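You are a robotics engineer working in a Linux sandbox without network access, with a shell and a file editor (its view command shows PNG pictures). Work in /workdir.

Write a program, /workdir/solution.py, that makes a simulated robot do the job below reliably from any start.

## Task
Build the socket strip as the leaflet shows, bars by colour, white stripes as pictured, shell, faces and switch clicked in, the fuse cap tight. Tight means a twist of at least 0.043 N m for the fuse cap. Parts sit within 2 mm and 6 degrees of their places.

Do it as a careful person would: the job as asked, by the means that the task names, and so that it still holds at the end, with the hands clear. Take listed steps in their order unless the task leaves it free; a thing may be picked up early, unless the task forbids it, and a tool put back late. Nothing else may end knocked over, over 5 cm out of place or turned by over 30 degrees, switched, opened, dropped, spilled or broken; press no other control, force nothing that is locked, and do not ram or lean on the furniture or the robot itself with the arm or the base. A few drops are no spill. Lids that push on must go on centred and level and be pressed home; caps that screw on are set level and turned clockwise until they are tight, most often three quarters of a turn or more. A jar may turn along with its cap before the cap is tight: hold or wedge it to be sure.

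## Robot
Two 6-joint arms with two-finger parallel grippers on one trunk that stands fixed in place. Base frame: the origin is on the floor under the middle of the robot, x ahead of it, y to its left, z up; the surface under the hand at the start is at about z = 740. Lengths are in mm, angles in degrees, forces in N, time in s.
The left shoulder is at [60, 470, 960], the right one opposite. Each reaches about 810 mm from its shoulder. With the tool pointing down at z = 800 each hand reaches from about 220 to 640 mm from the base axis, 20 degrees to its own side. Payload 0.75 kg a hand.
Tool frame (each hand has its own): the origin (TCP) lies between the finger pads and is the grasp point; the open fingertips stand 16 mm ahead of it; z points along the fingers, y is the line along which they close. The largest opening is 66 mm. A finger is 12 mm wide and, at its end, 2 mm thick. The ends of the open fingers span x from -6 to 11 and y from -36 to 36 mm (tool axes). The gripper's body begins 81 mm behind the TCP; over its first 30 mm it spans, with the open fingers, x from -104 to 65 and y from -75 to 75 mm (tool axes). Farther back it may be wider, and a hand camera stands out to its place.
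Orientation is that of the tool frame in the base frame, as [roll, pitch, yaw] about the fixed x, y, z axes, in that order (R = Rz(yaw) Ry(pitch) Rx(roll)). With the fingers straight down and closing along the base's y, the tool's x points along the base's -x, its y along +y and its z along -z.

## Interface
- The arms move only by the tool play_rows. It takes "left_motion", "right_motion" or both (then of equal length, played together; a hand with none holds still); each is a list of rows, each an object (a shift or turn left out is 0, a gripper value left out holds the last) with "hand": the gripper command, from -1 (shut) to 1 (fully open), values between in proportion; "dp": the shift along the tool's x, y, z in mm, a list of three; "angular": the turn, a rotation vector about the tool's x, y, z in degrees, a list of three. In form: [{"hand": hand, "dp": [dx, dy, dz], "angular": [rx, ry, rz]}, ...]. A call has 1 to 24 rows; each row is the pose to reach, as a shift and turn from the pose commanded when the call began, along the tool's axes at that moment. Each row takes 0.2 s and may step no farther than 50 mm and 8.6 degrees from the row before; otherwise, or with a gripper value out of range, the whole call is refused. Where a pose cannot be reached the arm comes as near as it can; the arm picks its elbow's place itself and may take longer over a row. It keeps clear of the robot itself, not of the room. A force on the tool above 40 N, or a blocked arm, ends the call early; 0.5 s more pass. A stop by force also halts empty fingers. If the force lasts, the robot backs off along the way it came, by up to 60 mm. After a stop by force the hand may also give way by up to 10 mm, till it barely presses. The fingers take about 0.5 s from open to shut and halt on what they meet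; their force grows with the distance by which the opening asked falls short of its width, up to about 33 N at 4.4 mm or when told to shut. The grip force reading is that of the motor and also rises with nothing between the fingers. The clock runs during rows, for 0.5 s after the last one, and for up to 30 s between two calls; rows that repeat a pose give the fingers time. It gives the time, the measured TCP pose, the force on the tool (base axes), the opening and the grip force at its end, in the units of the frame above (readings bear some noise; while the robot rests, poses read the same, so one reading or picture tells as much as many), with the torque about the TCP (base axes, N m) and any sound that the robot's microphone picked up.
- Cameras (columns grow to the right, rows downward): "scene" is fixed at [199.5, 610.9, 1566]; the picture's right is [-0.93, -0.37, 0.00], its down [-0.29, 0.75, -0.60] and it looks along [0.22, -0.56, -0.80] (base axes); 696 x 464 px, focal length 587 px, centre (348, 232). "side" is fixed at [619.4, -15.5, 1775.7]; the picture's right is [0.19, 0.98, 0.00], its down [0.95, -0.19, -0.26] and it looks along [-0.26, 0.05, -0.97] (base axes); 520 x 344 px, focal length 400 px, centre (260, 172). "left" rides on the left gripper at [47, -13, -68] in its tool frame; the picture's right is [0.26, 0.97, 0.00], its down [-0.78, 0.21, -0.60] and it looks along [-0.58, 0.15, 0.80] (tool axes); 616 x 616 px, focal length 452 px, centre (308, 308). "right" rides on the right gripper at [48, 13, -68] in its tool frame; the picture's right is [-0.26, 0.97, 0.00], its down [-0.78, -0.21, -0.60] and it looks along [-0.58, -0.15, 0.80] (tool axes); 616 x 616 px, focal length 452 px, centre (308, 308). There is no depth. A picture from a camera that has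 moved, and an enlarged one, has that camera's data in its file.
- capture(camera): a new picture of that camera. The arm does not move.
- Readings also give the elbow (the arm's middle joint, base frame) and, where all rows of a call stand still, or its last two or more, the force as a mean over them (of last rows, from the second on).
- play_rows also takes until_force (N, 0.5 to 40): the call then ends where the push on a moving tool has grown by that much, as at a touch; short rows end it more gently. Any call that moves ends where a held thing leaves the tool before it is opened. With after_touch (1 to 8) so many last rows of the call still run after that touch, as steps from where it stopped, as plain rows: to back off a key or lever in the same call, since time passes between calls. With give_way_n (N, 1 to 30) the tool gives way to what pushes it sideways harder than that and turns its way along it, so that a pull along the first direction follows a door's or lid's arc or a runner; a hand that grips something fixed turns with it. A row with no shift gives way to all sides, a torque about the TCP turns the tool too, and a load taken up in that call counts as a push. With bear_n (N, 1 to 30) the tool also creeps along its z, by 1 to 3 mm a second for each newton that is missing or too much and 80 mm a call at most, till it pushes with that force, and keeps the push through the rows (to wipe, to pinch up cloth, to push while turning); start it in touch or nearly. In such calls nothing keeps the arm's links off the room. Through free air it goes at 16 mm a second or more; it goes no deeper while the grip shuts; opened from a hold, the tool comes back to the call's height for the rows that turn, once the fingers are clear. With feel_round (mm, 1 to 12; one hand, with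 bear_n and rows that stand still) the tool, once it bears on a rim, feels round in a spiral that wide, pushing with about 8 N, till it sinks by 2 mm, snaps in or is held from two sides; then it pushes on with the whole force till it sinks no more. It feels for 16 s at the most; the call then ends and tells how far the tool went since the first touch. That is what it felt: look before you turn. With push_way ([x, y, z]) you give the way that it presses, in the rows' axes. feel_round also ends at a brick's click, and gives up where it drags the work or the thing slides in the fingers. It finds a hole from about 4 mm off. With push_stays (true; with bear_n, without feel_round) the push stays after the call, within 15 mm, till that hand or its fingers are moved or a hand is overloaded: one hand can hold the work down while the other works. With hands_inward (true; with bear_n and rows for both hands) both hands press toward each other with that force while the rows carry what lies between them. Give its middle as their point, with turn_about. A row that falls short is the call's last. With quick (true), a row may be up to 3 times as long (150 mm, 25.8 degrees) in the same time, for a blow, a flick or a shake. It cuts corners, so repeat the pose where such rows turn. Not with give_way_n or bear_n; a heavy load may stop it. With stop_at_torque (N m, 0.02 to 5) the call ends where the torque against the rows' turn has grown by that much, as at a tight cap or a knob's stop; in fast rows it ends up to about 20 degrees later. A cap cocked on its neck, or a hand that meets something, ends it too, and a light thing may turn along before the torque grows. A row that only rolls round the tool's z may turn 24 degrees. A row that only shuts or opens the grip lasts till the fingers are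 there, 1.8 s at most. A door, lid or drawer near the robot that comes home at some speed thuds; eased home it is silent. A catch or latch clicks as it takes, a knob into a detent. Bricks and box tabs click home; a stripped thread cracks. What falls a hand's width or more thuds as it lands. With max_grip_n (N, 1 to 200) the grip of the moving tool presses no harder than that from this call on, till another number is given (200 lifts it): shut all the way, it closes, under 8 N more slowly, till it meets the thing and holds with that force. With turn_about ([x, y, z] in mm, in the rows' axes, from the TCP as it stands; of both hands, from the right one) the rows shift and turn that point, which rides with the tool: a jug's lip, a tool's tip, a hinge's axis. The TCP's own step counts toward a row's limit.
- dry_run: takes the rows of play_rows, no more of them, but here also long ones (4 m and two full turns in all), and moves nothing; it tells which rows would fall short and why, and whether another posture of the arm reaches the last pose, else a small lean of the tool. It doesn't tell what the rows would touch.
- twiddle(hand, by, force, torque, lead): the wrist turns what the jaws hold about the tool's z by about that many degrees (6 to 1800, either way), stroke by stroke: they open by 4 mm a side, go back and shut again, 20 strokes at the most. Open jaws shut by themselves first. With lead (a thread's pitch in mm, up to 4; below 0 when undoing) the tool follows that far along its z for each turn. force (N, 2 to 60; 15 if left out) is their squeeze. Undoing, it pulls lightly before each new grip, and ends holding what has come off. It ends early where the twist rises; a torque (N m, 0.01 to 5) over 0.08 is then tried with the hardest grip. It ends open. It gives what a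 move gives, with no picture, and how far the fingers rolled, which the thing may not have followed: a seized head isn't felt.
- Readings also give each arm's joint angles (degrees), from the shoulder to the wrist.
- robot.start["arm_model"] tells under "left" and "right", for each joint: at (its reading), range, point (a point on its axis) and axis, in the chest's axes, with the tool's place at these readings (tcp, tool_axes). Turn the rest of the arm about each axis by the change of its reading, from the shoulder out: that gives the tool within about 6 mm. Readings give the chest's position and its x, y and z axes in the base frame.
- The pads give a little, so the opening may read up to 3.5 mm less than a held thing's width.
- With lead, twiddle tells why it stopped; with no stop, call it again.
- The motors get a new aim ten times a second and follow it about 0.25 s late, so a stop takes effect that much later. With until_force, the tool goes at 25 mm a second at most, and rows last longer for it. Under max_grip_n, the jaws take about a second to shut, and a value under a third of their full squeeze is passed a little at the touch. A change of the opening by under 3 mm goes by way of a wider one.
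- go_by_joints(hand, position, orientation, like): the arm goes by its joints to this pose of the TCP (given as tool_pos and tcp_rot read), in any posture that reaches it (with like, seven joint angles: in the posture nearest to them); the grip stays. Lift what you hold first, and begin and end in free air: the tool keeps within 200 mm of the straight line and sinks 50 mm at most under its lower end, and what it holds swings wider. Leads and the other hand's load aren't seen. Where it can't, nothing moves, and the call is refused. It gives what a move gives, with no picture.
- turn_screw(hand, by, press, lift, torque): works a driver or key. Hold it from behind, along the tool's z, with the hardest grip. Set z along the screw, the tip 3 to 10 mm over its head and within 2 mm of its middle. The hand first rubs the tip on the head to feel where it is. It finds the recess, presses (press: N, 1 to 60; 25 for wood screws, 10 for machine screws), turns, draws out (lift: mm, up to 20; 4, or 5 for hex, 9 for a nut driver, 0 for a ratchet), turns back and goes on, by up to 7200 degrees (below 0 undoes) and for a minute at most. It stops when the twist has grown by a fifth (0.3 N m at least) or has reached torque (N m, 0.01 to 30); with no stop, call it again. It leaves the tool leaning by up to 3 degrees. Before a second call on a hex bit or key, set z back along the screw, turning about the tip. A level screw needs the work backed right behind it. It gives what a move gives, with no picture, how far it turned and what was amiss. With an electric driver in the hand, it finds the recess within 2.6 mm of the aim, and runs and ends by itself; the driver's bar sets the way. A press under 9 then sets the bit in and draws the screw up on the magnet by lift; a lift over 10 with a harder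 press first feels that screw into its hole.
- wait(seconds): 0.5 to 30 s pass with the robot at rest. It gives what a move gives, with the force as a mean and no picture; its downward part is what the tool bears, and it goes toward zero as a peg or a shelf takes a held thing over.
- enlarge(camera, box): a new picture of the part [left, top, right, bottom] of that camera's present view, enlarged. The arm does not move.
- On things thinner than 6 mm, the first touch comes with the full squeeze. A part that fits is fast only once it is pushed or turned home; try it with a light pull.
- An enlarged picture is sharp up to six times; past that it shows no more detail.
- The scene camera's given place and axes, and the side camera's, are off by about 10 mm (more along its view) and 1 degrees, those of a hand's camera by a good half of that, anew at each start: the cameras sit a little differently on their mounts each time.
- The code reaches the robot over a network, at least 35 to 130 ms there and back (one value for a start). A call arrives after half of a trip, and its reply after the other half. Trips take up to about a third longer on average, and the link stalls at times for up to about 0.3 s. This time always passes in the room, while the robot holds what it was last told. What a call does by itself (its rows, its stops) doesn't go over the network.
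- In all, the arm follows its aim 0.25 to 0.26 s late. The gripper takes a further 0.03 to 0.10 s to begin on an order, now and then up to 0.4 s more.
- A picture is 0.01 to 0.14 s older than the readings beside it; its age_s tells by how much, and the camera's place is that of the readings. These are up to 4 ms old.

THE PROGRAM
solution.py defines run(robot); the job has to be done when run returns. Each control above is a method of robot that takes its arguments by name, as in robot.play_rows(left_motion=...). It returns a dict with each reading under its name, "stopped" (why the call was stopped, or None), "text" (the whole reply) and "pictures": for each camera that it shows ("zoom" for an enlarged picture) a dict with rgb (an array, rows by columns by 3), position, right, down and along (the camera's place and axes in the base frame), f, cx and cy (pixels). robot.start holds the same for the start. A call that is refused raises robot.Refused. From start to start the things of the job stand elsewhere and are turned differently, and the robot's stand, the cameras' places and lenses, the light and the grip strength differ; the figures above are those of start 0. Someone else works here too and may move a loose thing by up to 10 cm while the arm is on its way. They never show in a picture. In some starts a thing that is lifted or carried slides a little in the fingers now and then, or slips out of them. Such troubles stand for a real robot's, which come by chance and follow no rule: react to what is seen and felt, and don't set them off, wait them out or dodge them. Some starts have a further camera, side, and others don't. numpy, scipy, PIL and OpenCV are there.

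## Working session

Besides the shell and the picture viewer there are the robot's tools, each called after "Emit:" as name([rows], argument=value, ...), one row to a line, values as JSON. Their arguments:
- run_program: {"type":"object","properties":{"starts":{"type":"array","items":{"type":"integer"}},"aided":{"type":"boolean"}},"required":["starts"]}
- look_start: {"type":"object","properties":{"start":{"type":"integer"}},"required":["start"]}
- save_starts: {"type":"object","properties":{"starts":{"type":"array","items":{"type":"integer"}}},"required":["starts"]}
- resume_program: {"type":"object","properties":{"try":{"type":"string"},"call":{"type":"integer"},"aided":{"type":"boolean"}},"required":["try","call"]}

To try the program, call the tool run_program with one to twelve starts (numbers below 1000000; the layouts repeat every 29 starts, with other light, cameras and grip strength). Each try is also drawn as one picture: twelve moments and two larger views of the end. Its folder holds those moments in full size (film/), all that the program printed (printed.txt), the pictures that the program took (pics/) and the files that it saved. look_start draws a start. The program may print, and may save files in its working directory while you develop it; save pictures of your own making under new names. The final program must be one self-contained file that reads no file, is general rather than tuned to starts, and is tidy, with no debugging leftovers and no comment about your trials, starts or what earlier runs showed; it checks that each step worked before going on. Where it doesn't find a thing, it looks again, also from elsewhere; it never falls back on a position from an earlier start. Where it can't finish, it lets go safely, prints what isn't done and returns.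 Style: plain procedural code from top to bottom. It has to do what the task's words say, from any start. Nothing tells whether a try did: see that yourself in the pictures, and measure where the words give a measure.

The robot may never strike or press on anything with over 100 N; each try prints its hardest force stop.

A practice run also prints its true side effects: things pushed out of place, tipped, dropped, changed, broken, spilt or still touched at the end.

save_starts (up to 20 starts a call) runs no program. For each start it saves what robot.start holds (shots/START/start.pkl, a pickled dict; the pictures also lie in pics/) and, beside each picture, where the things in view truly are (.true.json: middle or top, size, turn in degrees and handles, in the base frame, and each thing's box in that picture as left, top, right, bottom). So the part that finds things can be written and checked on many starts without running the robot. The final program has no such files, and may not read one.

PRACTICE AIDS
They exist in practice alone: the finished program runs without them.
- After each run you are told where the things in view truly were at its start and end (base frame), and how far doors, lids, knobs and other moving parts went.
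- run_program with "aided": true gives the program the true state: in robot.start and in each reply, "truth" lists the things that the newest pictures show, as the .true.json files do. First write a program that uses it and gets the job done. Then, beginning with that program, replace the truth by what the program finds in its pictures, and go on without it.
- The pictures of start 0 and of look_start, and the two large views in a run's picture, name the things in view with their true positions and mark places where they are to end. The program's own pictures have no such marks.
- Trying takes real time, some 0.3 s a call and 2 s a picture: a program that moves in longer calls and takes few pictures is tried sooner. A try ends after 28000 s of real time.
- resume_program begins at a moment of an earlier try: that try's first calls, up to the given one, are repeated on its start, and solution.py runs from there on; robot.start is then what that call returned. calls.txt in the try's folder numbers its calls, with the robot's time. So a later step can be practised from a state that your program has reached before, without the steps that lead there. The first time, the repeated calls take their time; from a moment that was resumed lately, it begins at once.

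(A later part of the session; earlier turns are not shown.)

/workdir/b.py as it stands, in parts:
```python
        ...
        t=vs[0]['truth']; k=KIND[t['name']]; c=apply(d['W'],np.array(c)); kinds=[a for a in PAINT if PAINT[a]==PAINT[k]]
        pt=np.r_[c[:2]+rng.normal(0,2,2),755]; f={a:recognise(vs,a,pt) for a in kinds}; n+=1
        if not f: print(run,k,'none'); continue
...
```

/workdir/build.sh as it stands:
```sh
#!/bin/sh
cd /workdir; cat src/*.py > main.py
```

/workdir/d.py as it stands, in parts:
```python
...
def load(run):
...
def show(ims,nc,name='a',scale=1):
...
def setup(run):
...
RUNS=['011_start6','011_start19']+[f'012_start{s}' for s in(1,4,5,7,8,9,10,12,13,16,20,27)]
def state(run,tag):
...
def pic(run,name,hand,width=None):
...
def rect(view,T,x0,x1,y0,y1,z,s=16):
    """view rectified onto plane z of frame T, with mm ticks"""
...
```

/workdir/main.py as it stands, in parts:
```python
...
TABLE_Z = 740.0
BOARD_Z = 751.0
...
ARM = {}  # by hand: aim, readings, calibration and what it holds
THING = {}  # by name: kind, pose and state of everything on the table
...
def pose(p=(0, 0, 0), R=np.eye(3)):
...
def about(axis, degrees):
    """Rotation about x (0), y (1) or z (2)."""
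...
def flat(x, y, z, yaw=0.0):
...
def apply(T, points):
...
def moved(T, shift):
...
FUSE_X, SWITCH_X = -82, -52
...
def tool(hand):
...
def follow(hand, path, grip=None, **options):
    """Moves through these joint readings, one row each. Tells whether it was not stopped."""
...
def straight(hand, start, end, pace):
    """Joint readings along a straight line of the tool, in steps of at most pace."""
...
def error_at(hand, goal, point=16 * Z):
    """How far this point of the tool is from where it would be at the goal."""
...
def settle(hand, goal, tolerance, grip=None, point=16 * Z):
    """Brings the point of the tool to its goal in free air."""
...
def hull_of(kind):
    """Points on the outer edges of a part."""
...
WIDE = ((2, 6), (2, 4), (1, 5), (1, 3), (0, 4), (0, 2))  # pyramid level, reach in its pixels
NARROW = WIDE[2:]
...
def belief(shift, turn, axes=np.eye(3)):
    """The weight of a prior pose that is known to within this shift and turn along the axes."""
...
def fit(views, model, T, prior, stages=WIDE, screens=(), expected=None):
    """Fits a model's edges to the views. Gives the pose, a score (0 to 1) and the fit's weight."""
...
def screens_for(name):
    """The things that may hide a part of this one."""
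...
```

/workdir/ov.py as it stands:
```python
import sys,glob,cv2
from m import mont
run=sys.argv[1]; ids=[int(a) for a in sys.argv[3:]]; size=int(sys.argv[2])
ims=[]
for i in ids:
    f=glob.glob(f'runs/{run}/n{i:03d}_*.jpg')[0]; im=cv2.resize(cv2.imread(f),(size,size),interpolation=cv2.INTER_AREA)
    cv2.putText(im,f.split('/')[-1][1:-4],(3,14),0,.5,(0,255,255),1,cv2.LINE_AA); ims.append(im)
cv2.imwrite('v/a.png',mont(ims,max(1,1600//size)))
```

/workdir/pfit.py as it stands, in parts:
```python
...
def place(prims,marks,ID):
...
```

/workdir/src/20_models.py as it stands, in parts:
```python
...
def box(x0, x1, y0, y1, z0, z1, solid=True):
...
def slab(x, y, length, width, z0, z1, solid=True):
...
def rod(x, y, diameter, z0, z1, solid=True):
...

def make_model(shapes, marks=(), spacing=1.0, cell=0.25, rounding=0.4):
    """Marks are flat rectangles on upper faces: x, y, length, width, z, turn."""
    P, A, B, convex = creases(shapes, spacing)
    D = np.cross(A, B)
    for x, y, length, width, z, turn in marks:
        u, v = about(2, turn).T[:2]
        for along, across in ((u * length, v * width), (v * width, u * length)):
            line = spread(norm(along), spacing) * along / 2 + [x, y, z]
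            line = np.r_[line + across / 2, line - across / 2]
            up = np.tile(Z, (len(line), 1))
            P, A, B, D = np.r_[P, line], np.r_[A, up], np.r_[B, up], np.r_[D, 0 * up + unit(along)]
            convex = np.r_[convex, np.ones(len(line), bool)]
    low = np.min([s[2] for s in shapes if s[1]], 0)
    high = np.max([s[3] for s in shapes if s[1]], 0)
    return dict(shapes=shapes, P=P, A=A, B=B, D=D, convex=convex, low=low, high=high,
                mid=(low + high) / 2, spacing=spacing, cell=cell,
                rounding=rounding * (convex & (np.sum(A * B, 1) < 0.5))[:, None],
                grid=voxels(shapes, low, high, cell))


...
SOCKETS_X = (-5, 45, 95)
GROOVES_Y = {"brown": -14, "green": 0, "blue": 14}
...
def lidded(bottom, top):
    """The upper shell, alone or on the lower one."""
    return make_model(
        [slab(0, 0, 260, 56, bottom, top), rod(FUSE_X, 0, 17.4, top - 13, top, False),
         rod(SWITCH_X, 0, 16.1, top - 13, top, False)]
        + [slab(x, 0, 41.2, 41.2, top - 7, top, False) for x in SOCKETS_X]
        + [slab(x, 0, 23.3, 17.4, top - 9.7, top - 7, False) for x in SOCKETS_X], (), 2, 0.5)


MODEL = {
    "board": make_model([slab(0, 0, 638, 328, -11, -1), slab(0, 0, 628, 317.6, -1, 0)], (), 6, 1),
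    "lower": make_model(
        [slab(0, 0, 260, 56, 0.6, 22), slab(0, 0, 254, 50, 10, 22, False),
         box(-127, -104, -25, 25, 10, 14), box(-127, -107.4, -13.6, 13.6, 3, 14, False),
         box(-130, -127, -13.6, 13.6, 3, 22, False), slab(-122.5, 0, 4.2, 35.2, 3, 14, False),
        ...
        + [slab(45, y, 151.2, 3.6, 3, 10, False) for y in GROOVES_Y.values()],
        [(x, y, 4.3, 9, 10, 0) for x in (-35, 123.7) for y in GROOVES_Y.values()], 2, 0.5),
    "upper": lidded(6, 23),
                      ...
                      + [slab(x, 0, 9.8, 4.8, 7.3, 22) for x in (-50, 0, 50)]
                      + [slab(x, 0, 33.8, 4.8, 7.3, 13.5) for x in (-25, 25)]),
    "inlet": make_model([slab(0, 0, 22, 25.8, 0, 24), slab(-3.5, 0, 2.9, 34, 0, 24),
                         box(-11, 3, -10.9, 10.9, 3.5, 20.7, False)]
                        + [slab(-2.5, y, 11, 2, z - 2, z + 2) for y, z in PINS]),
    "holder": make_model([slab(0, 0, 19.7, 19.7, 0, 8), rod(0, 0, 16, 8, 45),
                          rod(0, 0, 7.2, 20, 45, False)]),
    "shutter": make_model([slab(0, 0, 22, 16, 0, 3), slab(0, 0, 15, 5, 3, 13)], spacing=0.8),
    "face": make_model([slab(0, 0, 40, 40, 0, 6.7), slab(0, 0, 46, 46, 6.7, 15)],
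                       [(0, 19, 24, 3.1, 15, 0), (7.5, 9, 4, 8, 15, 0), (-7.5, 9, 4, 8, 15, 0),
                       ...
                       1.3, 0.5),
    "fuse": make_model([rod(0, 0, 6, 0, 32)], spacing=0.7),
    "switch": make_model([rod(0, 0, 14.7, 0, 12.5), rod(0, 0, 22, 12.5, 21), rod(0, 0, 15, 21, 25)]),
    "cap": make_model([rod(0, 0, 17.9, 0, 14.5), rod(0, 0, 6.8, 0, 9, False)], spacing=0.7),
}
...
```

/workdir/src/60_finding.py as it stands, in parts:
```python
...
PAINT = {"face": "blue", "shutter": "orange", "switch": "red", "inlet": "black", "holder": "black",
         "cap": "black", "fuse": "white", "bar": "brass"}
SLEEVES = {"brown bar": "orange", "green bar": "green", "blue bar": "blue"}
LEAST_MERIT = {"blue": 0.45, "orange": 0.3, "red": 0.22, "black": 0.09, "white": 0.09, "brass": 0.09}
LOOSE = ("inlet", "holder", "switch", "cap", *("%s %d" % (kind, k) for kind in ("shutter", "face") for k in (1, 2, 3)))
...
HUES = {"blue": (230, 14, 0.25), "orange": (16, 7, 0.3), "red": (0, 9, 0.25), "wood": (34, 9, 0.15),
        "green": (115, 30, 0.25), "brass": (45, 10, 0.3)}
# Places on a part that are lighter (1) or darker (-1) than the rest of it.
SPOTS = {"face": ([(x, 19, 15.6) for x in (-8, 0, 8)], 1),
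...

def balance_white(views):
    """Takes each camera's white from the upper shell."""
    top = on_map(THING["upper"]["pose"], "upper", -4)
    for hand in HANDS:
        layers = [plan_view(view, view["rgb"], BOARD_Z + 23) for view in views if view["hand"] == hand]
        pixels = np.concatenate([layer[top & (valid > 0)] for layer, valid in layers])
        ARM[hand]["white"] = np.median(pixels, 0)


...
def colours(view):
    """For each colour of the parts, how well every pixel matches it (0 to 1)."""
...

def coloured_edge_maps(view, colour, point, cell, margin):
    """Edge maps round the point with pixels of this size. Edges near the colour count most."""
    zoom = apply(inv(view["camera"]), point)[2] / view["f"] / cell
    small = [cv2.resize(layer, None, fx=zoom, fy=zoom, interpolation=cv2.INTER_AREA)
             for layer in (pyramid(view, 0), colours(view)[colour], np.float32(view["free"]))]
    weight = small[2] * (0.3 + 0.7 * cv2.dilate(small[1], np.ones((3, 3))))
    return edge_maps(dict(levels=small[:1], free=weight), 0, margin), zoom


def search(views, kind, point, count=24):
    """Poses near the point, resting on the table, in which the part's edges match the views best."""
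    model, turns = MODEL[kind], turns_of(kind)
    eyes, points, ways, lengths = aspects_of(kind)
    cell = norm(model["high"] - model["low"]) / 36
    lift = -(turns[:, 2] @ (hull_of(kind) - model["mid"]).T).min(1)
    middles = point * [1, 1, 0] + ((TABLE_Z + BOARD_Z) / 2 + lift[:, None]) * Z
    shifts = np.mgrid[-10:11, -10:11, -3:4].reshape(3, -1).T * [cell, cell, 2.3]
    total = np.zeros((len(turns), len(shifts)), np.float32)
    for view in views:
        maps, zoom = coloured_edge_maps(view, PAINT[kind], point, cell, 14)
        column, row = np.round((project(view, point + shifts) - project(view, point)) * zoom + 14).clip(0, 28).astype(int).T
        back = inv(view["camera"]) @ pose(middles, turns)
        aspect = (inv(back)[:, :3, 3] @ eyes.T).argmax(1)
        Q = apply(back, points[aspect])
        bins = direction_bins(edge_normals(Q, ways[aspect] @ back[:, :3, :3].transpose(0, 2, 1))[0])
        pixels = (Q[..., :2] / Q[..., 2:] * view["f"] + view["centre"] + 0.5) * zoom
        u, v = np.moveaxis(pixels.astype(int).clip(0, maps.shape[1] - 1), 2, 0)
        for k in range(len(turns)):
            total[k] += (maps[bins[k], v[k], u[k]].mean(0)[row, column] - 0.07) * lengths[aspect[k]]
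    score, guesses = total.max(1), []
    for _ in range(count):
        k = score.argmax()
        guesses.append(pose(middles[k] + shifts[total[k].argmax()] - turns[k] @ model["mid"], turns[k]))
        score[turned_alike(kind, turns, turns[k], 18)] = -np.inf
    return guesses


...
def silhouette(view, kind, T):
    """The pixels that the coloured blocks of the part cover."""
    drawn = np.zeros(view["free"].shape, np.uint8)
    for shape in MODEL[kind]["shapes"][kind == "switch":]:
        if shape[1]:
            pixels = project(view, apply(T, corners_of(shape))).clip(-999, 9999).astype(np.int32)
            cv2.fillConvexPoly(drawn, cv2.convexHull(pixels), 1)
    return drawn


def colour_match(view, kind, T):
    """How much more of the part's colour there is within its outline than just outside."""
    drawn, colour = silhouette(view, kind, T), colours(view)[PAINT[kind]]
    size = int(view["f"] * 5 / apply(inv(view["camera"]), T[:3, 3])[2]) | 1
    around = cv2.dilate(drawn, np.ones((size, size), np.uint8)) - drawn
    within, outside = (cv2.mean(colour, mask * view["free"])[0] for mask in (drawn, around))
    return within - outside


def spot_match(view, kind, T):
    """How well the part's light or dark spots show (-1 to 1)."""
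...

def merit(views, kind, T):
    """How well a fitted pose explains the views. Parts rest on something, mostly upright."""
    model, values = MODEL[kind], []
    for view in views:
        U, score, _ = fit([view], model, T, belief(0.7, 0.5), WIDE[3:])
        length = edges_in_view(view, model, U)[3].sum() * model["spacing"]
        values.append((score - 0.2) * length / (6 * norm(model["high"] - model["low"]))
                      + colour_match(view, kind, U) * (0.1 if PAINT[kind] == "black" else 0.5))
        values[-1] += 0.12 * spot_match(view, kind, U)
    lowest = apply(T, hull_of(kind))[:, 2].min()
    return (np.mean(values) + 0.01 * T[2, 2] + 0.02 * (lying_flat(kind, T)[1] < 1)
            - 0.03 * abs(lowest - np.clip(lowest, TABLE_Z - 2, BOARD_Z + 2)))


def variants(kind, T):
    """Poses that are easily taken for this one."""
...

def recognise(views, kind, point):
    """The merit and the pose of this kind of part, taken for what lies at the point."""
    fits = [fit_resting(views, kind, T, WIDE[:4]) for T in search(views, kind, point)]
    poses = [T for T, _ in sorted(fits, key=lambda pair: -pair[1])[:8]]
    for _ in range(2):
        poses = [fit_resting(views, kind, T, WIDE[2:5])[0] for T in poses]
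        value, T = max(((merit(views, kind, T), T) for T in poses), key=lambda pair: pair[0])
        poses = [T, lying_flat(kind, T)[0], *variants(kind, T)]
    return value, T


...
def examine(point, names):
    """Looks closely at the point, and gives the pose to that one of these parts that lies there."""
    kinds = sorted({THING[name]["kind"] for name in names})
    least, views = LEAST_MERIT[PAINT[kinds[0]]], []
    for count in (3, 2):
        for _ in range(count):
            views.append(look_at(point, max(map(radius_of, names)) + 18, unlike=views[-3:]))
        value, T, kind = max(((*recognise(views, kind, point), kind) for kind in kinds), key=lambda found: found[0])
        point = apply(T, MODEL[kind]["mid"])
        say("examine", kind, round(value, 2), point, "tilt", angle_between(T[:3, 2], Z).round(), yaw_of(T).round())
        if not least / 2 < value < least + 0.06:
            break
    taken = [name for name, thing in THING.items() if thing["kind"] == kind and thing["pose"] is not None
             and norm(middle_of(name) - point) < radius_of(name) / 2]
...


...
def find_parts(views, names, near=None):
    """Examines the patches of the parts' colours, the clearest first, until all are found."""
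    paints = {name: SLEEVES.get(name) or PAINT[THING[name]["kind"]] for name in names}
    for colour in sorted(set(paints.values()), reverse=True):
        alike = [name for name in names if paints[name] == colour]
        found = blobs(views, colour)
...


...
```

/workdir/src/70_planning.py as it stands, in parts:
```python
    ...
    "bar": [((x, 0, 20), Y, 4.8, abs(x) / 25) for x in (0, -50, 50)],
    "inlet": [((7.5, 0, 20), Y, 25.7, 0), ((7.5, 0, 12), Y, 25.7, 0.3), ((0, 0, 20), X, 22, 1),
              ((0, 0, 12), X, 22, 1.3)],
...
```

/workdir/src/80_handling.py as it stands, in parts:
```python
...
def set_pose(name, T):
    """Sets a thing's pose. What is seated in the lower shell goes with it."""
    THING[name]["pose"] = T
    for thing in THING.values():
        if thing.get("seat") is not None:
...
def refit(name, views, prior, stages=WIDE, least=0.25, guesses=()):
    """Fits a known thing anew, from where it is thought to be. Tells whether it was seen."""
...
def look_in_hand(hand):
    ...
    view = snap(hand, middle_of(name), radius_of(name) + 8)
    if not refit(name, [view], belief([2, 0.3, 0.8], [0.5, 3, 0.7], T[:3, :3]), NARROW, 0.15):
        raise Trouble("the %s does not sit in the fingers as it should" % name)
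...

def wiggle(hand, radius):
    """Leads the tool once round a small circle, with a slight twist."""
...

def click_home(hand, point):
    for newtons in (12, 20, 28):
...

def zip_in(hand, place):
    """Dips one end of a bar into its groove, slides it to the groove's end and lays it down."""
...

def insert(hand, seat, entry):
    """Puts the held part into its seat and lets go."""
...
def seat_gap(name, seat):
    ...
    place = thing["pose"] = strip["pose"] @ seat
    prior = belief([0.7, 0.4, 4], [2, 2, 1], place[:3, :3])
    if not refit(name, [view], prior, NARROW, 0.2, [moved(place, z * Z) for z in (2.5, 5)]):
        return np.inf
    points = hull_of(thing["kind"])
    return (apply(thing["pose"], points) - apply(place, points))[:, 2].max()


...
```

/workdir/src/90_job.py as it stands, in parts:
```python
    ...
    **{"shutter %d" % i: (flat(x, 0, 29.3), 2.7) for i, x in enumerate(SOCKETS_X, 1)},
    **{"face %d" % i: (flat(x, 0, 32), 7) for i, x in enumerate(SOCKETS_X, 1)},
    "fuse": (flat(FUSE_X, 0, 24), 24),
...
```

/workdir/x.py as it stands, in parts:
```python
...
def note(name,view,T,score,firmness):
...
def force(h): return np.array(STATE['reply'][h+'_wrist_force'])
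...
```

```bash
cd /workdir; export OPENBLAS_NUM_THREADS=1; python - <<'E'
s=open('src/20_models.py').read()
s=s.replace("rounding=0.4)","rounding=0.65)")
s=s.replace("slab(0, 0, 22, 25.8, 0, 24), slab(-3.5, 0, 2.9, 34, 0, 24)","slab(0, 0, 22, 26, 0, 24), slab(-3.5, 0, 3, 34, 0, 24)").replace("box(-11, 3, -10.9, 10.9, 3.5, 20.7, False)","box(-11, 3, -10.7, 10.7, 3.7, 20.7, False)")
s=s.replace("slab(0, 0, 19.7, 19.7, 0, 8)","slab(0, 0, 20, 20, 0, 8)").replace("rod(0, 0, 7.2, 20, 45, False)])","rod(0, 0, 7.2, 20, 45, False)], rounding=0.45)")
s=s.replace("[rod(0, 0, 17.9, 0, 14.5), rod(0, 0, 6.8, 0, 9, False)], spacing=0.7","[rod(0, 0, 17.9, 0, 15), rod(0, 0, 6.4, 0, 9, False)], spacing=0.7, rounding=1")
s=s.replace("rod(0, 0, 14.7, 0, 12.5), rod(0, 0, 22, 12.5, 21)","rod(0, 0, 15, 0, 12.2), rod(0, 0, 22, 12.2, 21)")
s=s.replace("slab(0, 0, 40, 40, 0, 6.7), slab(0, 0, 46, 46, 6.7, 15)","slab(0, 0, 40, 40, 0, 6), slab(0, 0, 46, 46, 6, 15)")
s=s.replace("(), 6, 1),","(), 6, 1, 0),")
open('src/20_models.py','w').write(s)
E
sed -i 's/Y, 25.7, 0)/Y, 26, 0)/; s/Y, 25.7, 0.3/Y, 26, 0.3/' src/70_planning.py; ./build.sh; cat > c.py <<'E'
from d import *
run='023_start14'; state(run,'blue bar'); S={'lower':[],'upper':[],'rack':[],'block':[],'bar':[],'fuse':[]}
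for f in sorted(glob.glob(f'runs/{run}/pics/*_left.png'))[-10:]:
    n=f.split('/')[-1][:-4]; w=pic(run,n,'left',25 if int(n[:3])>310 else 4.4); S['lower'].append((w,fit([w],MODEL['lower'],THING['lower']['pose'],belief([3,3,.3],[.2,.2,1.5]))[0]))
for run in RUNS[:5]:
    d=setup(run)
    for v in d['S'][::3]: S['upper'].append((v,d['L']['upper']))
    for v in d['V']:
        if v['name'] in('green contact bar','ceramic fuse'):
            t=v['truth']; T=d['W']@flat(*t['centre'][:2],753,t['yaw']); a,b=('bar','rack') if 'bar' in v['name'] else('fuse','block')
            U=fit([v],MODEL[b],moved(T,-2*Z),belief(2,1))[0]; S[b].append((v,U)); S[a].append((v,fit([v],MODEL[a],moved(U,2*Z),belief(1,1),screens=[(b,U)])[0]))
for k,L in S.items():
    m=MODEL[k]; base=m['rounding']>0; o=[]
    for r in(0,.2,.4,.6,.8,1.1):
        m['rounding']=base*r; o.append(np.mean([fit([v],m,T,belief(1,.5),NARROW)[1] for v,T in L]))
    print(k,len(L),np.round(o,3).tolist())
E
python c.py
```

```text
lower 10 [0.609, 0.661, 0.69, 0.691, 0.662, 0.594]
upper 20 [0.644, 0.629, 0.608, 0.583, 0.555, 0.511]
rack 5 [0.857, 0.856, 0.856, 0.855, 0.854, 0.853]
block 10 [0.551, 0.599, 0.63, 0.65, 0.645, 0.607]
bar 5 [0.376, 0.372, 0.364, 0.349, 0.336, 0.31]
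fuse 10 [0.294, 0.302, 0.284, 0.298, 0.292, 0.284]
```

```bash
cd /workdir; export OPENBLAS_NUM_THREADS=1; python - <<'E'
s=open('src/20_models.py').read()
s=s.replace("for x in SOCKETS_X], (), 2, 0.5)","for x in SOCKETS_X], (), 2, 0.5, 0.2)").replace("for y in GROOVES_Y.values()], 2, 0.5),","for y in GROOVES_Y.values()], 2, 0.5, 0.5),")
s=s.replace("[slab(0, 0, 260, 56, 0.6, 22),","[slab(0, 0, 260, 56, 0.2, 22),").replace("for x in (-25, 25)]),","for x in (-25, 25)], rounding=0.15),").replace("[rod(0, 0, 6, 0, 32)], spacing=0.7","[rod(0, 0, 6, 0, 32)], spacing=0.7, rounding=0.3")
open('src/20_models.py','w').write(s)
E
./build.sh; cat > c.py <<'E'
from d import *
run='023_start14'; Zs=sorted(f.split('/')[-1][:-4] for f in glob.glob(f'runs/{run}/pics/*_zoom.png')); print(Zs[-18:]); ims=[]
for name,n in zip(('brown bar','green bar','blue bar'),sys.argv[1:] if 0 else [Zs[-15],Zs[-10],Zs[-5]]):
    state(run,name); w=pic(run,n,'left',66); T=THING[name]['pose']; sc=screens_for(name); o=[]
    for z in range(-2,9): o.append(fit([w],MODEL['bar'],moved(T,z*Z),belief([.7,.2,.2],[.2,.2,.2],T[:3,:3]),WIDE[4:],sc)[1])
    print(n,np.round(o,2)); ims.append(rect(w,T@pose(R=about(0,90)),-20,80,-3,26,2.4*np.sign(apply(inv(T),w['camera'][:3,3])[1])*-1,14)[::-1])
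show(ims,1)
E
python c.py
```

```text
['127_zoom', '140_zoom', '151_zoom', '158_zoom', '184_zoom', '186_zoom', '194_zoom', '216_zoom', '242_zoom', '256_zoom', '258_zoom', '266_zoom', '289_zoom', '305_zoom', '307_zoom', '316_zoom', '336_zoom', '358_zoom']
158_zoom [0.3  0.32 0.32 0.32 0.32 0.32 0.32 0.32 0.3  0.28 0.27]
242_zoom [0.13 0.09 0.12 0.1  0.11 0.13 0.14 0.13 0.13 0.11 0.11]
305_zoom [0.26 0.28 0.54 0.53 0.37 0.22 0.23 0.27 0.29 0.32 0.3 ]
```

View /workdir/v/a.png

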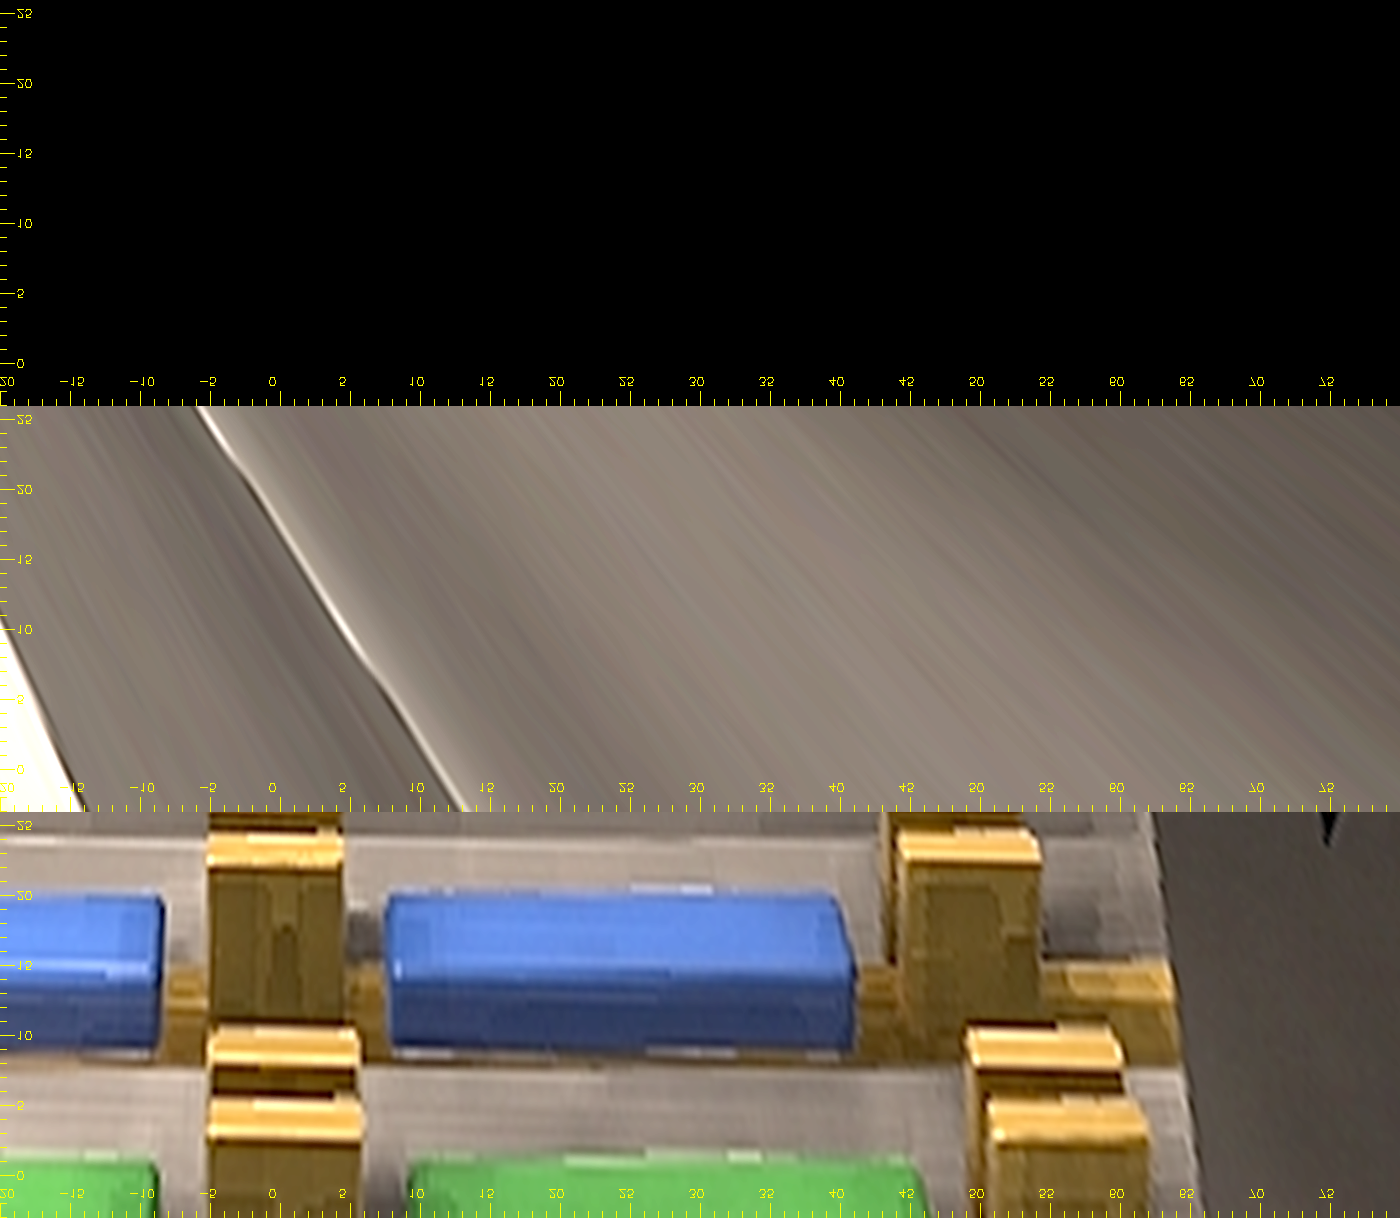

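```bash
cd /workdir; export OPENBLAS_NUM_THREADS=1; python - <<'E'
s=open('src/60_finding.py').read()
s=s.replace('''         "cap": "black", "fuse": "white", "bar": "brass"}''','''         "cap": "black", "fuse": "white"}''')
s=s.replace('"white": 0.09, "brass": 0.09}','"white": 0.09, "green": 0.3}').replace(''',
        "green": (115, 30, 0.25), "brass": (45, 10, 0.3)}''',''',
        "green": (115, 30, 0.25)}''')
s=s.replace("def search(views, kind, point,","def search(views, kind, colour, point,").replace("coloured_edge_maps(view, PAINT[kind],","coloured_edge_maps(view, colour,")
s=s.replace('[kind == "switch":]','[{"switch": 1, "bar": 4}.get(kind, 0):]')
s=s.replace('''def colour_match(view, kind, T):''','''def colour_match(view, kind, colour, T):''').replace('''drawn, colour = silhouette(view, kind, T), colours(view)[PAINT[kind]]''','''drawn, layer = silhouette(view, kind, T), colours(view)[colour]''').replace("cv2.mean(colour, mask","cv2.mean(layer, mask").replace("    return within - outside\n",'''    return (within - outside) * (0.1 if colour in ("black", "white") else 0.5)\n''')
s=s.replace("def merit(views, kind, T)","def merit(views, kind, colour, T)").replace('''                      + colour_match(view, kind, U) * (0.1 if PAINT[kind] == "black" else 0.5))
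        values[-1] += 0.12 * spot_match(view, kind, U)
''','''                      + colour_match(view, kind, colour, U) + 0.12 * spot_match(view, kind, U))
''')
s=s.replace("def recognise(views, kind, point)","def recognise(views, kind, colour, point)").replace("in search(views, kind, point)","in search(views, kind, colour, point)").replace("merit(views, kind, T), T)","merit(views, kind, colour, T), T)")
s=s.replace("least, views = LEAST_MERIT[PAINT[kinds[0]]], []","colour = paint_of(names[0])\n    least, views = LEAST_MERIT[colour], []").replace("recognise(views, kind, point)","recognise(views, kind, colour, point)")
s=s.replace('''    paints = {name: SLEEVES.get(name) or PAINT[THING[name]["kind"]] for name in names}
    for colour in sorted(set(paints.values()), reverse=True):
        alike = [name for name in names if paints[name] == colour]''','''    for colour in sorted(set(map(paint_of, names)), reverse=True):
        alike = [name for name in names if paint_of(name) == colour]''')
s=s.replace('''def balance_white(''','''def paint_of(name):
    return SLEEVES.get(name) or PAINT.get(THING[name]["kind"], "white")


def balance_white(''')
s=s.replace('''    THING[name]["pose"] = T
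    note(''','''    lowest = apply(T, hull_of(kind))[:, 2].min()
    for level in (TABLE_Z, BOARD_Z):
        if abs(lowest - level) < 1.8:
            T = moved(T, (level - lowest) * Z)
    THING[name]["pose"] = T
    note(''')
open('src/60_finding.py','w').write(s)

s=open('src/80_handling.py').read()
a=s.index('def wiggle('); b=s.index('def click_home(')
s=s[:a]+'''def dive(hand, place, height):
    """Lifts the held part a little and lowers it to this height over the place.

    A bar dips one end into its groove, slides to the groove's end and is laid down from there.
    """
    poses = [moved(place, (height + 9) * Z), moved(place, height * Z)]
    if THING[ARM[hand]["held"]]["kind"] == "bar":
        lean = pose(-75 * X, about(1, -3)) @ pose(75 * X)
        poses = [place @ pose([x, 0, z]) @ lean for x, z in ((2.5, 11), (2.5, 2), (-1.5, 1.5))]
        poses.append(place @ pose([-0.7, 0, -2]))
    poses = [T @ inv(ARM[hand]["grip"]) for T in poses]
    path = straight(hand, tool(hand), poses[0], 10)
    path.append(path[-1])
    for start, end in zip(poses, poses[1:]):
        path += straight(hand, start, end, 2)
    follow(hand, path)


def lower_in(hand, place, entry, tries=16):
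    """Lowers the held part into its seat with light touches. Tells whether it went in.

    Where it catches, it is lifted and tried at the likeliest place that has not yet failed.
    """
    grip, kind = ARM[hand]["grip"], THING[ARM[hand]["held"]]["kind"]
    goal, point = place @ inv(grip), apply(grip, np.array([FUSE_X, 0, 10]) * (kind == "upper"))
    offsets = np.dstack([*np.mgrid[-3:3.1:0.2, -3:3.1:0.2], np.zeros((31, 31))])
    odds = np.exp(-0.5 * np.sum((offsets @ goal[:3, :2] / [1.0, 0.7]) ** 2, 2))
    home = {"upper": 3.5, "face": 3.5, "switch": 3.5}.get(kind, 1.0)
    follow(hand, straight(hand, tool(hand), moved(goal, (entry + 30) * Z), 15))
    settle(hand, moved(goal, (entry + 3) * Z), 1.0, point=point)
    drift, level = np.zeros(3), entry
    for _ in range(tries):
        target = offsets.reshape(-1, 3)[ndimage.gaussian_filter(odds, 3).argmax()]
        dive(hand, moved(place, target - drift), level - 4.5)
        error = error_at(hand, goal, point)
        say("   peck", target @ place[:3, :3], error @ place[:3, :3], force(hand))
        while home < error[2] < level - 2.5 and kind != "bar":
            level = error[2]
            follow(hand, straight(hand, tool(hand), moved(goal, target - drift + max(level - 5, -3) * Z), 2))
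            error = error_at(hand, goal, point)
            say("      on", error @ place[:3, :3], force(hand))
        if error[2] <= home:
            return True
        level = min(error[2] + 1, entry)
        odds *= 1 - 0.6 * np.exp(-np.sum((offsets - error)[..., :2] ** 2, 2) / 0.8)
        drift += 0.3 * (error - target) * [1, 1, 0]
    return False


'''+s[b:]
a=s.index('def zip_in('); b=s.index('def insert(')
s=s[:a]+s[b:]
s=s.replace('''    prior = belief([0.7, 0.4, 4], [2, 2, 1], place[:3, :3])
    if not refit(name, [view], prior, NARROW, 0.2, [moved(place, z * Z) for z in (2.5, 5)]):
        return np.inf
    points = hull_of(thing["kind"])
    return (apply(thing["pose"], points) - apply(place, points))[:, 2].max()
''','''    kind, prior, found = thing["kind"], belief([0.7, 0.4, 2], [2, 2, 1], place[:3, :3]), []
    for height in (0, 2.5, 5, 7.5):
        T, score, _ = fit([view], MODEL[kind], moved(place, height * Z), prior, NARROW, screens_for(name))
        found.append((score + colour_match(view, kind, paint_of(name), T) - 0.005 * height, T))
    value, T = max(found, key=lambda pair: pair[0])
    note(name, view, T, value, np.eye(6))
    say("   ", np.round([100 * v for v, _ in found]))
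    thing["pose"] = T
    return (apply(T, hull_of(kind)) - apply(place, hull_of(kind)))[:, 2].max() if value > 0.25 else np.inf
''')
s=s.replace("belief([2, 0.3, 0.8], [0.5, 3, 0.7]","belief([2, 0.3, 0.6], [0.5, 3, 0.7]")
open('src/80_handling.py','w').write(s)
s=open('b.py').read(); open('b.py','w').write(s.replace("recognise(vs,a,pt)","recognise(vs,a,PAINT[a],pt)"))
E
sed -i 's/(flat(x, 0, 32), 7)/(flat(x, 0, 33), 6)/' src/90_job.py; ./build.sh; python -c "import x"
```

```text
(no output)
```

Emit:
resume_program(try="022_start14", call=98)

```text
start 14: the program ran to its end; ended at 547 s after 173 calls; force stops 0; side effects: none; picture: runs/024_start14/film.png
truly, at the start (base frame, mm): lower shell middle [509.0, -30.0, 762.0], turned -90.0 degrees; brown contact bar middle [359.0, 187.0, 764.0], turned -90.0 degrees; green contact bar middle [394.0, 187.0, 764.0], turned -90.0 degrees; blue contact bar middle [429.0, 187.0, 764.0], turned -90.0 degrees; power inlet middle [323.0, -46.0, 763.0], turned 139.0 degrees; fuse holder middle [483.0, 218.0, 773.0], turned -59.0 degrees; ceramic fuse middle [357.0, -200.0, 769.0], turned -90.0 degrees; safety shutter middle [336.0, 45.0, 757.0], turned -150.0 degrees; safety shutter middle [453.0, -252.0, 757.0], turned 83.0 degrees; safety shutter middle [292.0, -99.0, 746.0], turned -112.0 degrees; upper shell middle [414.0, -30.0, 762.0], turned -90.0 degrees; switch button middle [370.0, -383.0, 752.0], turned 43.0 degrees; fuse cap middle [357.0, -315.0, 758.0], turned 90.0 degrees; socket face middle [603.0, -154.0, 758.0], turned -156.0 degrees; socket face middle [580.0, -342.0, 758.0], turned -13.0 degrees; socket face middle [631.0, -240.0, 758.0], turned -58.0 degrees
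truly, at the end (base frame, mm): lower shell middle [529.0, 154.0, 762.0], turned -106.0 degrees; brown contact bar middle [504.0, 115.0, 765.0], turned -106.0 degrees; green contact bar middle [518.0, 110.0, 765.0], turned 74.0 degrees; blue contact bar middle [531.0, 106.0, 765.0], turned 74.0 degrees; power inlet middle [562.0, 268.0, 766.0], turned -105.0 degrees; fuse holder middle [552.0, 232.0, 776.0], turned -16.0 degrees; safety shutter middle [336.0, 45.0, 757.0], turned -150.0 degrees; safety shutter middle [453.0, -252.0, 757.0], turned 83.0 degrees; safety shutter middle [292.0, -99.0, 746.0], turned -112.0 degrees; upper shell middle [529.0, 154.0, 780.0], turned -106.0 degrees; switch button middle [370.0, -383.0, 752.0], turned 43.0 degrees; fuse cap middle [357.0, -315.0, 758.0], turned 90.0 degrees; socket face middle [603.0, -154.0, 758.0], turned -157.0 degrees; socket face middle [580.0, -342.0, 758.0], turned -13.0 degrees; socket face middle [631.0, -240.0, 758.0], turned -58.0 degrees; grey work board middle [479.0, -30.0, 752.0], turned -90.0 degrees
gap brown bar 0.3
gap green bar 0.0
gap blue bar 0.1
gap inlet 0.3
gap holder 0.9
gap upper 1.1
```

```bash
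cd /workdir; tail -n +8 runs/024_start14/log.txt | cut -c1-120 | grep -v "at grasp\|closed\|dump\|seat_gap lower\| pick "
```

```text
brown bar direct left 0.7 t 262.1
  [5] look_in_hand brown bar 0.50 [ 0.3 -0.2 -0. ] [-0.2  0.   0.2] sd [0.1 0.3 0.8]
  [6] look_at_strip lower 0.75 [-0.1 -0.1  0.1] [ 0.  0. -0.] sd [0.1 0.2 0.4]
   peck [0. 0. 0.] [-1.  -0.2 -0.2] [-5.3  5.1  1.6]
  [8] put_in brown bar 0.85 [0.2 0.3 0.2] [ 0.3  0.7 -0.2] sd [1. 1. 1.]
    [85. 84. 35. 34.]
gap brown bar 0.3
green bar direct left 1.7 t 291.4
  [10] look_in_hand green bar 0.36 [ 0.3  0.1 -0.1] [ 0.1 -0.   0.6] sd [0.2 0.1 1. ]
  [11] look_at_strip lower 0.71 [0.2 0.  0. ] [-0.   0.  -0.1] sd [0.3 0.2 1.2]
   peck [0. 0. 0.] [-1.5 -3.2  6.2] [ 4.7 -4.4  3. ]
   peck [0. 0. 0.] [-0.8 -0.2  0.7] [ 6.1 -4.8  0.6]
  [13] put_in green bar 1.00 [-0.  -0.5 -0.1] [ 0.1 -0.1 -0.2] sd [1. 1. 1.]
    [100.  99.  40.  42.]
gap green bar 0.0
blue bar direct left 2.3 t 338.9
  [15] look_in_hand blue bar 0.38 [ 0.4  0.4 -0.2] [ 0.1 -0.   0.5] sd [0.2 0.1 0.9]
  [16] look_at_strip lower 0.70 [ 0.6 -0.2  0.1] [-0.   0.  -0.1] sd [0.1 0.6 0.4]
   peck [0. 0. 0.] [-4.7 -1.3  6.6] [ 5.7 -4.3  2.3]
   peck [0. 0. 0.] [-2.8 -1.   6.3] [ 5.3 -3.5  2. ]
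   peck [0. 0. 0.] [-1.8  0.4  3.2] [ 5.  -3.7 -0.1]
   peck [0. 0. 0.] [-1.3  0.2  2.7] [ 5.5 -3.3  1.6]
   peck [ 0.2  0.1 -0. ] [ 0.7 -0.1  2.8] [ 4.6 -3.3  1.5]
   peck [0. 0. 0.] [-1.2  0.2  2.9] [ 5.  -3.4  0. ]
   peck [ 0.2  0.1 -0. ] [-1.2  0.6  3.2] [ 3.6 -3.  -0.2]
   peck [ 0.2  0.1 -0. ] [0.  0.3 2.6] [ 3.4 -3.5  0.8]
   peck [ 0.3 -0.3 -0. ] [1.2 0.1 1.2] [ 6.6 -3.7 -0.3]
   peck [-0.1 -0.4 -0. ] [ 1.4 -0.1  0.3] [ 6.7 -4.4 -0.8]
  [18] put_in blue bar 0.91 [ 0.1 -0.6 -0. ] [ 0.2  0.5 -0.1] sd [1. 1. 1.]
    [91. 90. 37. 37.]
gap blue bar 0.1
inlet direct left 0.5 t 407.4
  [20] look_in_hand inlet 0.49 [0.1 0.  0.4] [ 0.6 -0.2 -0.1] sd [0.1 0.1 0.1]
  [21] look_at_strip lower 0.76 [ 0.1 -0.1  0. ] [ 0. -0.  0.] sd [0.4 0.2 1.1]
   peck [0. 0. 0.] [-0.2  2.2 18.4] [ 1.1 -0.9  7.1]
   peck [0. 0. 0.] [ 0.6  0.3 18.3] [-3.1  0.2  6. ]
   peck [-0.4 -0.1 -0. ] [ 0.2  1.4 18.3] [-1.1 -0.9  5.5]
   peck [-0.4 -0.1 -0. ] [-0.3  0.  18.5] [-2.2  0.2  5.6]
   peck [-0.6 -0.2 -0. ] [-0.1 -1.1 14.7] [-0.7 -0.4  0.1]
      on [-0.2 -0.7 10.6] [-2.2  1.   2.6]
      on [-0.3 -0.3  9.7] [-1.9  0.5  1.8]
   peck [ 0.9 -0.2  0. ] [ 1.8 -0.9 10.7] [-2.2 -0.2  7. ]
   peck [-1.1  0.1 -0. ] [-1.1 -0.2 10.6] [-1.5 -0.5  6.7]
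   peck [ 0.7 -0.2  0. ] [ 0.7  0.  10.7] [-0.2 -0.4  3.8]
   peck [-0.9  0.4 -0. ] [-1.5  0.4 10.8] [-1.6 -1.8  5.9]
   peck [ 0.4 -0.5  0. ] [ 0.9 -0.5 10.7] [-0.9  0.8  5. ]
   peck [-0.5  0.3 -0. ] [-0.1 -0.8  7.4] [-0.2 -0.6  0.6]
      on [-0.5 -0.4  3. ] [-5.5  2.3  2.1]
      on [-0.5  0.  -0.2] [-6.3  2.8  3.3]
  [23] put_in inlet 0.70 [ 0.  -0.2  0.1] [0.  0.6 0.8] sd [1. 1. 1.]
    [70. 62. 30. 30.]
gap inlet 0.3
holder direct left 0.0 t 469.9
  [25] look_in_hand holder 0.49 [ 0.3 -0.5  0.4] [-0.5 -0.  -0.1] sd [0.1 0.1 0.3]
  [26] look_at_strip lower 0.73 [ 0.4 -0.1  0. ] [ 0.   0.  -0.1] sd [0.1 0.2 0.4]
   peck [0. 0. 0.] [ 0.3 -1.3  6.8] [-3.9  2.4  7.7]
   peck [-0.1  0.2  0. ] [-1.1 -0.6  6.7] [0.6 0.4 7.8]
   peck [-0.1  0.2  0. ] [0.4 0.4 3.4] [ 1.2 -0.6  1.8]
      on [-0.3 -0.2  0.1] [ 1.  -0.2  3.4]
  [28] put_in holder 0.51 [ 0.1 -0.3  0.7] [ 0.1 -0.8 -0.1] sd [1. 1. 1.]
    [51. 48. 30. 31.]
gap holder 0.9
upper direct left 0.0 t 503.7
  [30] look_in_hand upper 0.59 [ 0.1 -0.1  0.4] [-0.1 -0.   0. ] sd [0.1 0.1 0.2]
  [31] look_at_strip lower 0.74 [-0.3 -0.5 -0. ] [-0.  0. -0.] sd [1.1 0.3 2.8]
   peck [0. 0. 0.] [-0.4 -0.7 20.4] [-3.  1.  4.]
   peck [0.2 0.1 0. ] [-0.  -0.4 16.2] [-0.3  0.2 -0.2]
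      on [ 0.6  1.9 10.7] [ 1.1  0.3 -0.5]
      on [1.  0.4 5.7] [ 1.1 -0.9  0.1]
      on [0.6 0.7 2.4] [-0.3 -0.5  0.5]
      * heard: snap
   press 12 False [549.5 199.3 797.2] [ 0.   1.4 17.4]
   press 20 False [549.6 199.3 797.2] [-1.2  1.9 26.1]
   press 28 False [549.8 199.1 795.6] [-0.8  2.6 33.6]
  [33] put_in upper 0.66 [0.1 0.  0.9] [-0.1  0.1 -0. ] sd [1. 1. 1.]
    [66. 65. 64. 10.]
gap upper 1.1
```

```bash
cd /workdir; tail -5 runs/024_start14/calls.txt; python ov.py 024_start14 616 33 31; grep -h "upper shell" -A12 shots/14/pics/*scene.true.json | head -5; python - <<'E'
import json,glob
for t in json.load(open(glob.glob('/workdir/shots/14/pics/*scene.true.json')[0]))['things']: print(t['name'],t.get('size'),t.get('foot_top_z'),end='; ')
E
```

```text
267 539.4 s play_rows
268 541.5 s play_rows
269 542.8 s play_rows
270 546.6 s play_rows
271 546.7 s enlarge
{"time_s": 0.0, "things": [{"name": "lower shell", "centre": [509.0, -30.0, 762.0], "size": [260.0, 56.0, 22.0], "yaw": -90.0, "tilt": 0, "foot_top_z": [751.0, 773.0], "box": [339, 215, 435, 319]}, {"name": "brown contact bar", "centre": [359.0, 187.0, 764.0], "size": [150.0, 5.0, 22.0], "yaw": -90.0, "tilt": 0, "foot_top_z": [753.0, 775.0], "box": [370, 152, 407, 190]}, {"name": "green contact bar", "centre": [394.0, 187.0, 764.0], "size": [150.0, 5.0, 22.0], "yaw": -90.0, "tilt": 0, "foot_top_z": [753.0, 775.0], "box": [383, 159, 419, 197]}, {"name": "blue contact bar", "centre": [429.0, 187.0, 764.0], "size": [150.0, 5.0, 22.0], "yaw": -90.0, "tilt": 0, "foot_top_z": [753.0, 775.0], "box": [395, 165, 431, 204]}, {"name": "power inlet", "centre": [323.0, -46.0, 763.0], "size": [22.0, 34.0, 24.0], "yaw": 139.0, "tilt": 0, "foot_top_z": [751.0, 775.0], "box": [306, 215, 322, 232]}, {"name": "fuse holder",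 "centre": [483.0, 218.0, 773.0], "size": [20.0, 20.0, 45.0], "yaw": -59.0, "tilt": 0, "foot_top_z": [751.0, 796.0], "box": [436, 174, 447, 193]}, {"name": "ceramic fuse", "centre": [357.0, -200.0, 769.0], "size": [6.0, 6.0, 32.0], "yaw": -90.0, "tilt": 0, "foot_top_z": [753.0, 785.0]}, {"name": "safety shutter", "centre": [336.0, 45.0, 757.0], "size": [22.0, 16.0, 13.0], "yaw": -150.0, "tilt": 0, "foot_top_z": [751.0, 764.0], "box": [339, 200, 350, 208]}, {"name": "safety shutter", "centre": [453.0, -252.0, 757.0], "size": [22.0, 16.0, 13.0], "yaw": 83.0, "tilt": 0, "foot_top_z": [751.0, 764.0], "box": [290, 322, 304, 336]}, {"name": "safety shutter", "centre": [292.0, -99.0, 746.0], "size": [22.0, 16.0, 13.0], "yaw": -112.0, "tilt": 0, "foot_top_z": [740.0, 753.0], "box": [281, 233, 294, 242]}, {"name": "upper shell", "centre": [414.0, -30.0, 762.0], "size": [260.0, 56.0, 23.0], "yaw": -90.0, "tilt": 0, "foot_top_z": [751.0, 774.0], "box": [302, 194, 398, 291]}, {"name": "switch button", "centre": [370.0, -383.0, 752.0], "size": [22.0, 22.0, 25.0], "yaw": 43.0, "tilt": 0, "foot_top_z": [740.0, 765.0], "box": [207, 349, 221, 362]}, {"name": "fuse cap", "centre": [357.0, -315.0, 758.0], "size": [18.0, 18.0, 15.0], "yaw": 90.0, "tilt": 0, "foot_top_z": [751.0, 766.0], "box": [230, 317, 241, 329]}, {"name": "socket face", "centre": [603.0, -154.0, 758.0], "size": [46.0, 46.0, 15.0], "yaw": -156.0, "tilt": 0, "foot_top_z": [751.0, 766.0], "box": [379, 319, 408, 349]}, {"name": "socket face", "centre": [580.0, -342.0, 758.0], "size": [46.0, 46.0, 15.0], "yaw": -13.0, "tilt": 0, "foot_top_z": [751.0, 766.0], "box": [300, 389, 338, 429]}, {"name": "socket face", "centre": [631.0, -240.0, 758.0], "size": [46.0, 46.0, 15.0], "yaw": -58.0, "tilt": 0, "foot_top_z": [751.0, 766.0],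 "box": [365, 365, 393, 395]}]}
lower shell [260.0, 56.0, 22.0] [751.0, 773.0]; brown contact bar [150.0, 5.0, 22.0] [753.0, 775.0]; green contact bar [150.0, 5.0, 22.0] [753.0, 775.0]; blue contact bar [150.0, 5.0, 22.0] [753.0, 775.0]; power inlet [22.0, 34.0, 24.0] [751.0, 775.0]; fuse holder [20.0, 20.0, 45.0] [751.0, 796.0]; ceramic fuse [6.0, 6.0, 32.0] [753.0, 785.0]; safety shutter [22.0, 16.0, 13.0] [751.0, 764.0]; safety shutter [22.0, 16.0, 13.0] [751.0, 764.0]; safety shutter [22.0, 16.0, 13.0] [740.0, 753.0]; upper shell [260.0, 56.0, 23.0] [751.0, 774.0]; switch button [22.0, 22.0, 25.0] [740.0, 765.0]; fuse cap [18.0, 18.0, 15.0] [751.0, 766.0]; socket face [46.0, 46.0, 15.0] [751.0, 766.0]; socket face [46.0, 46.0, 15.0] [751.0, 766.0]; socket face [46.0, 46.0, 15.0] [751.0, 766.0]; 
```

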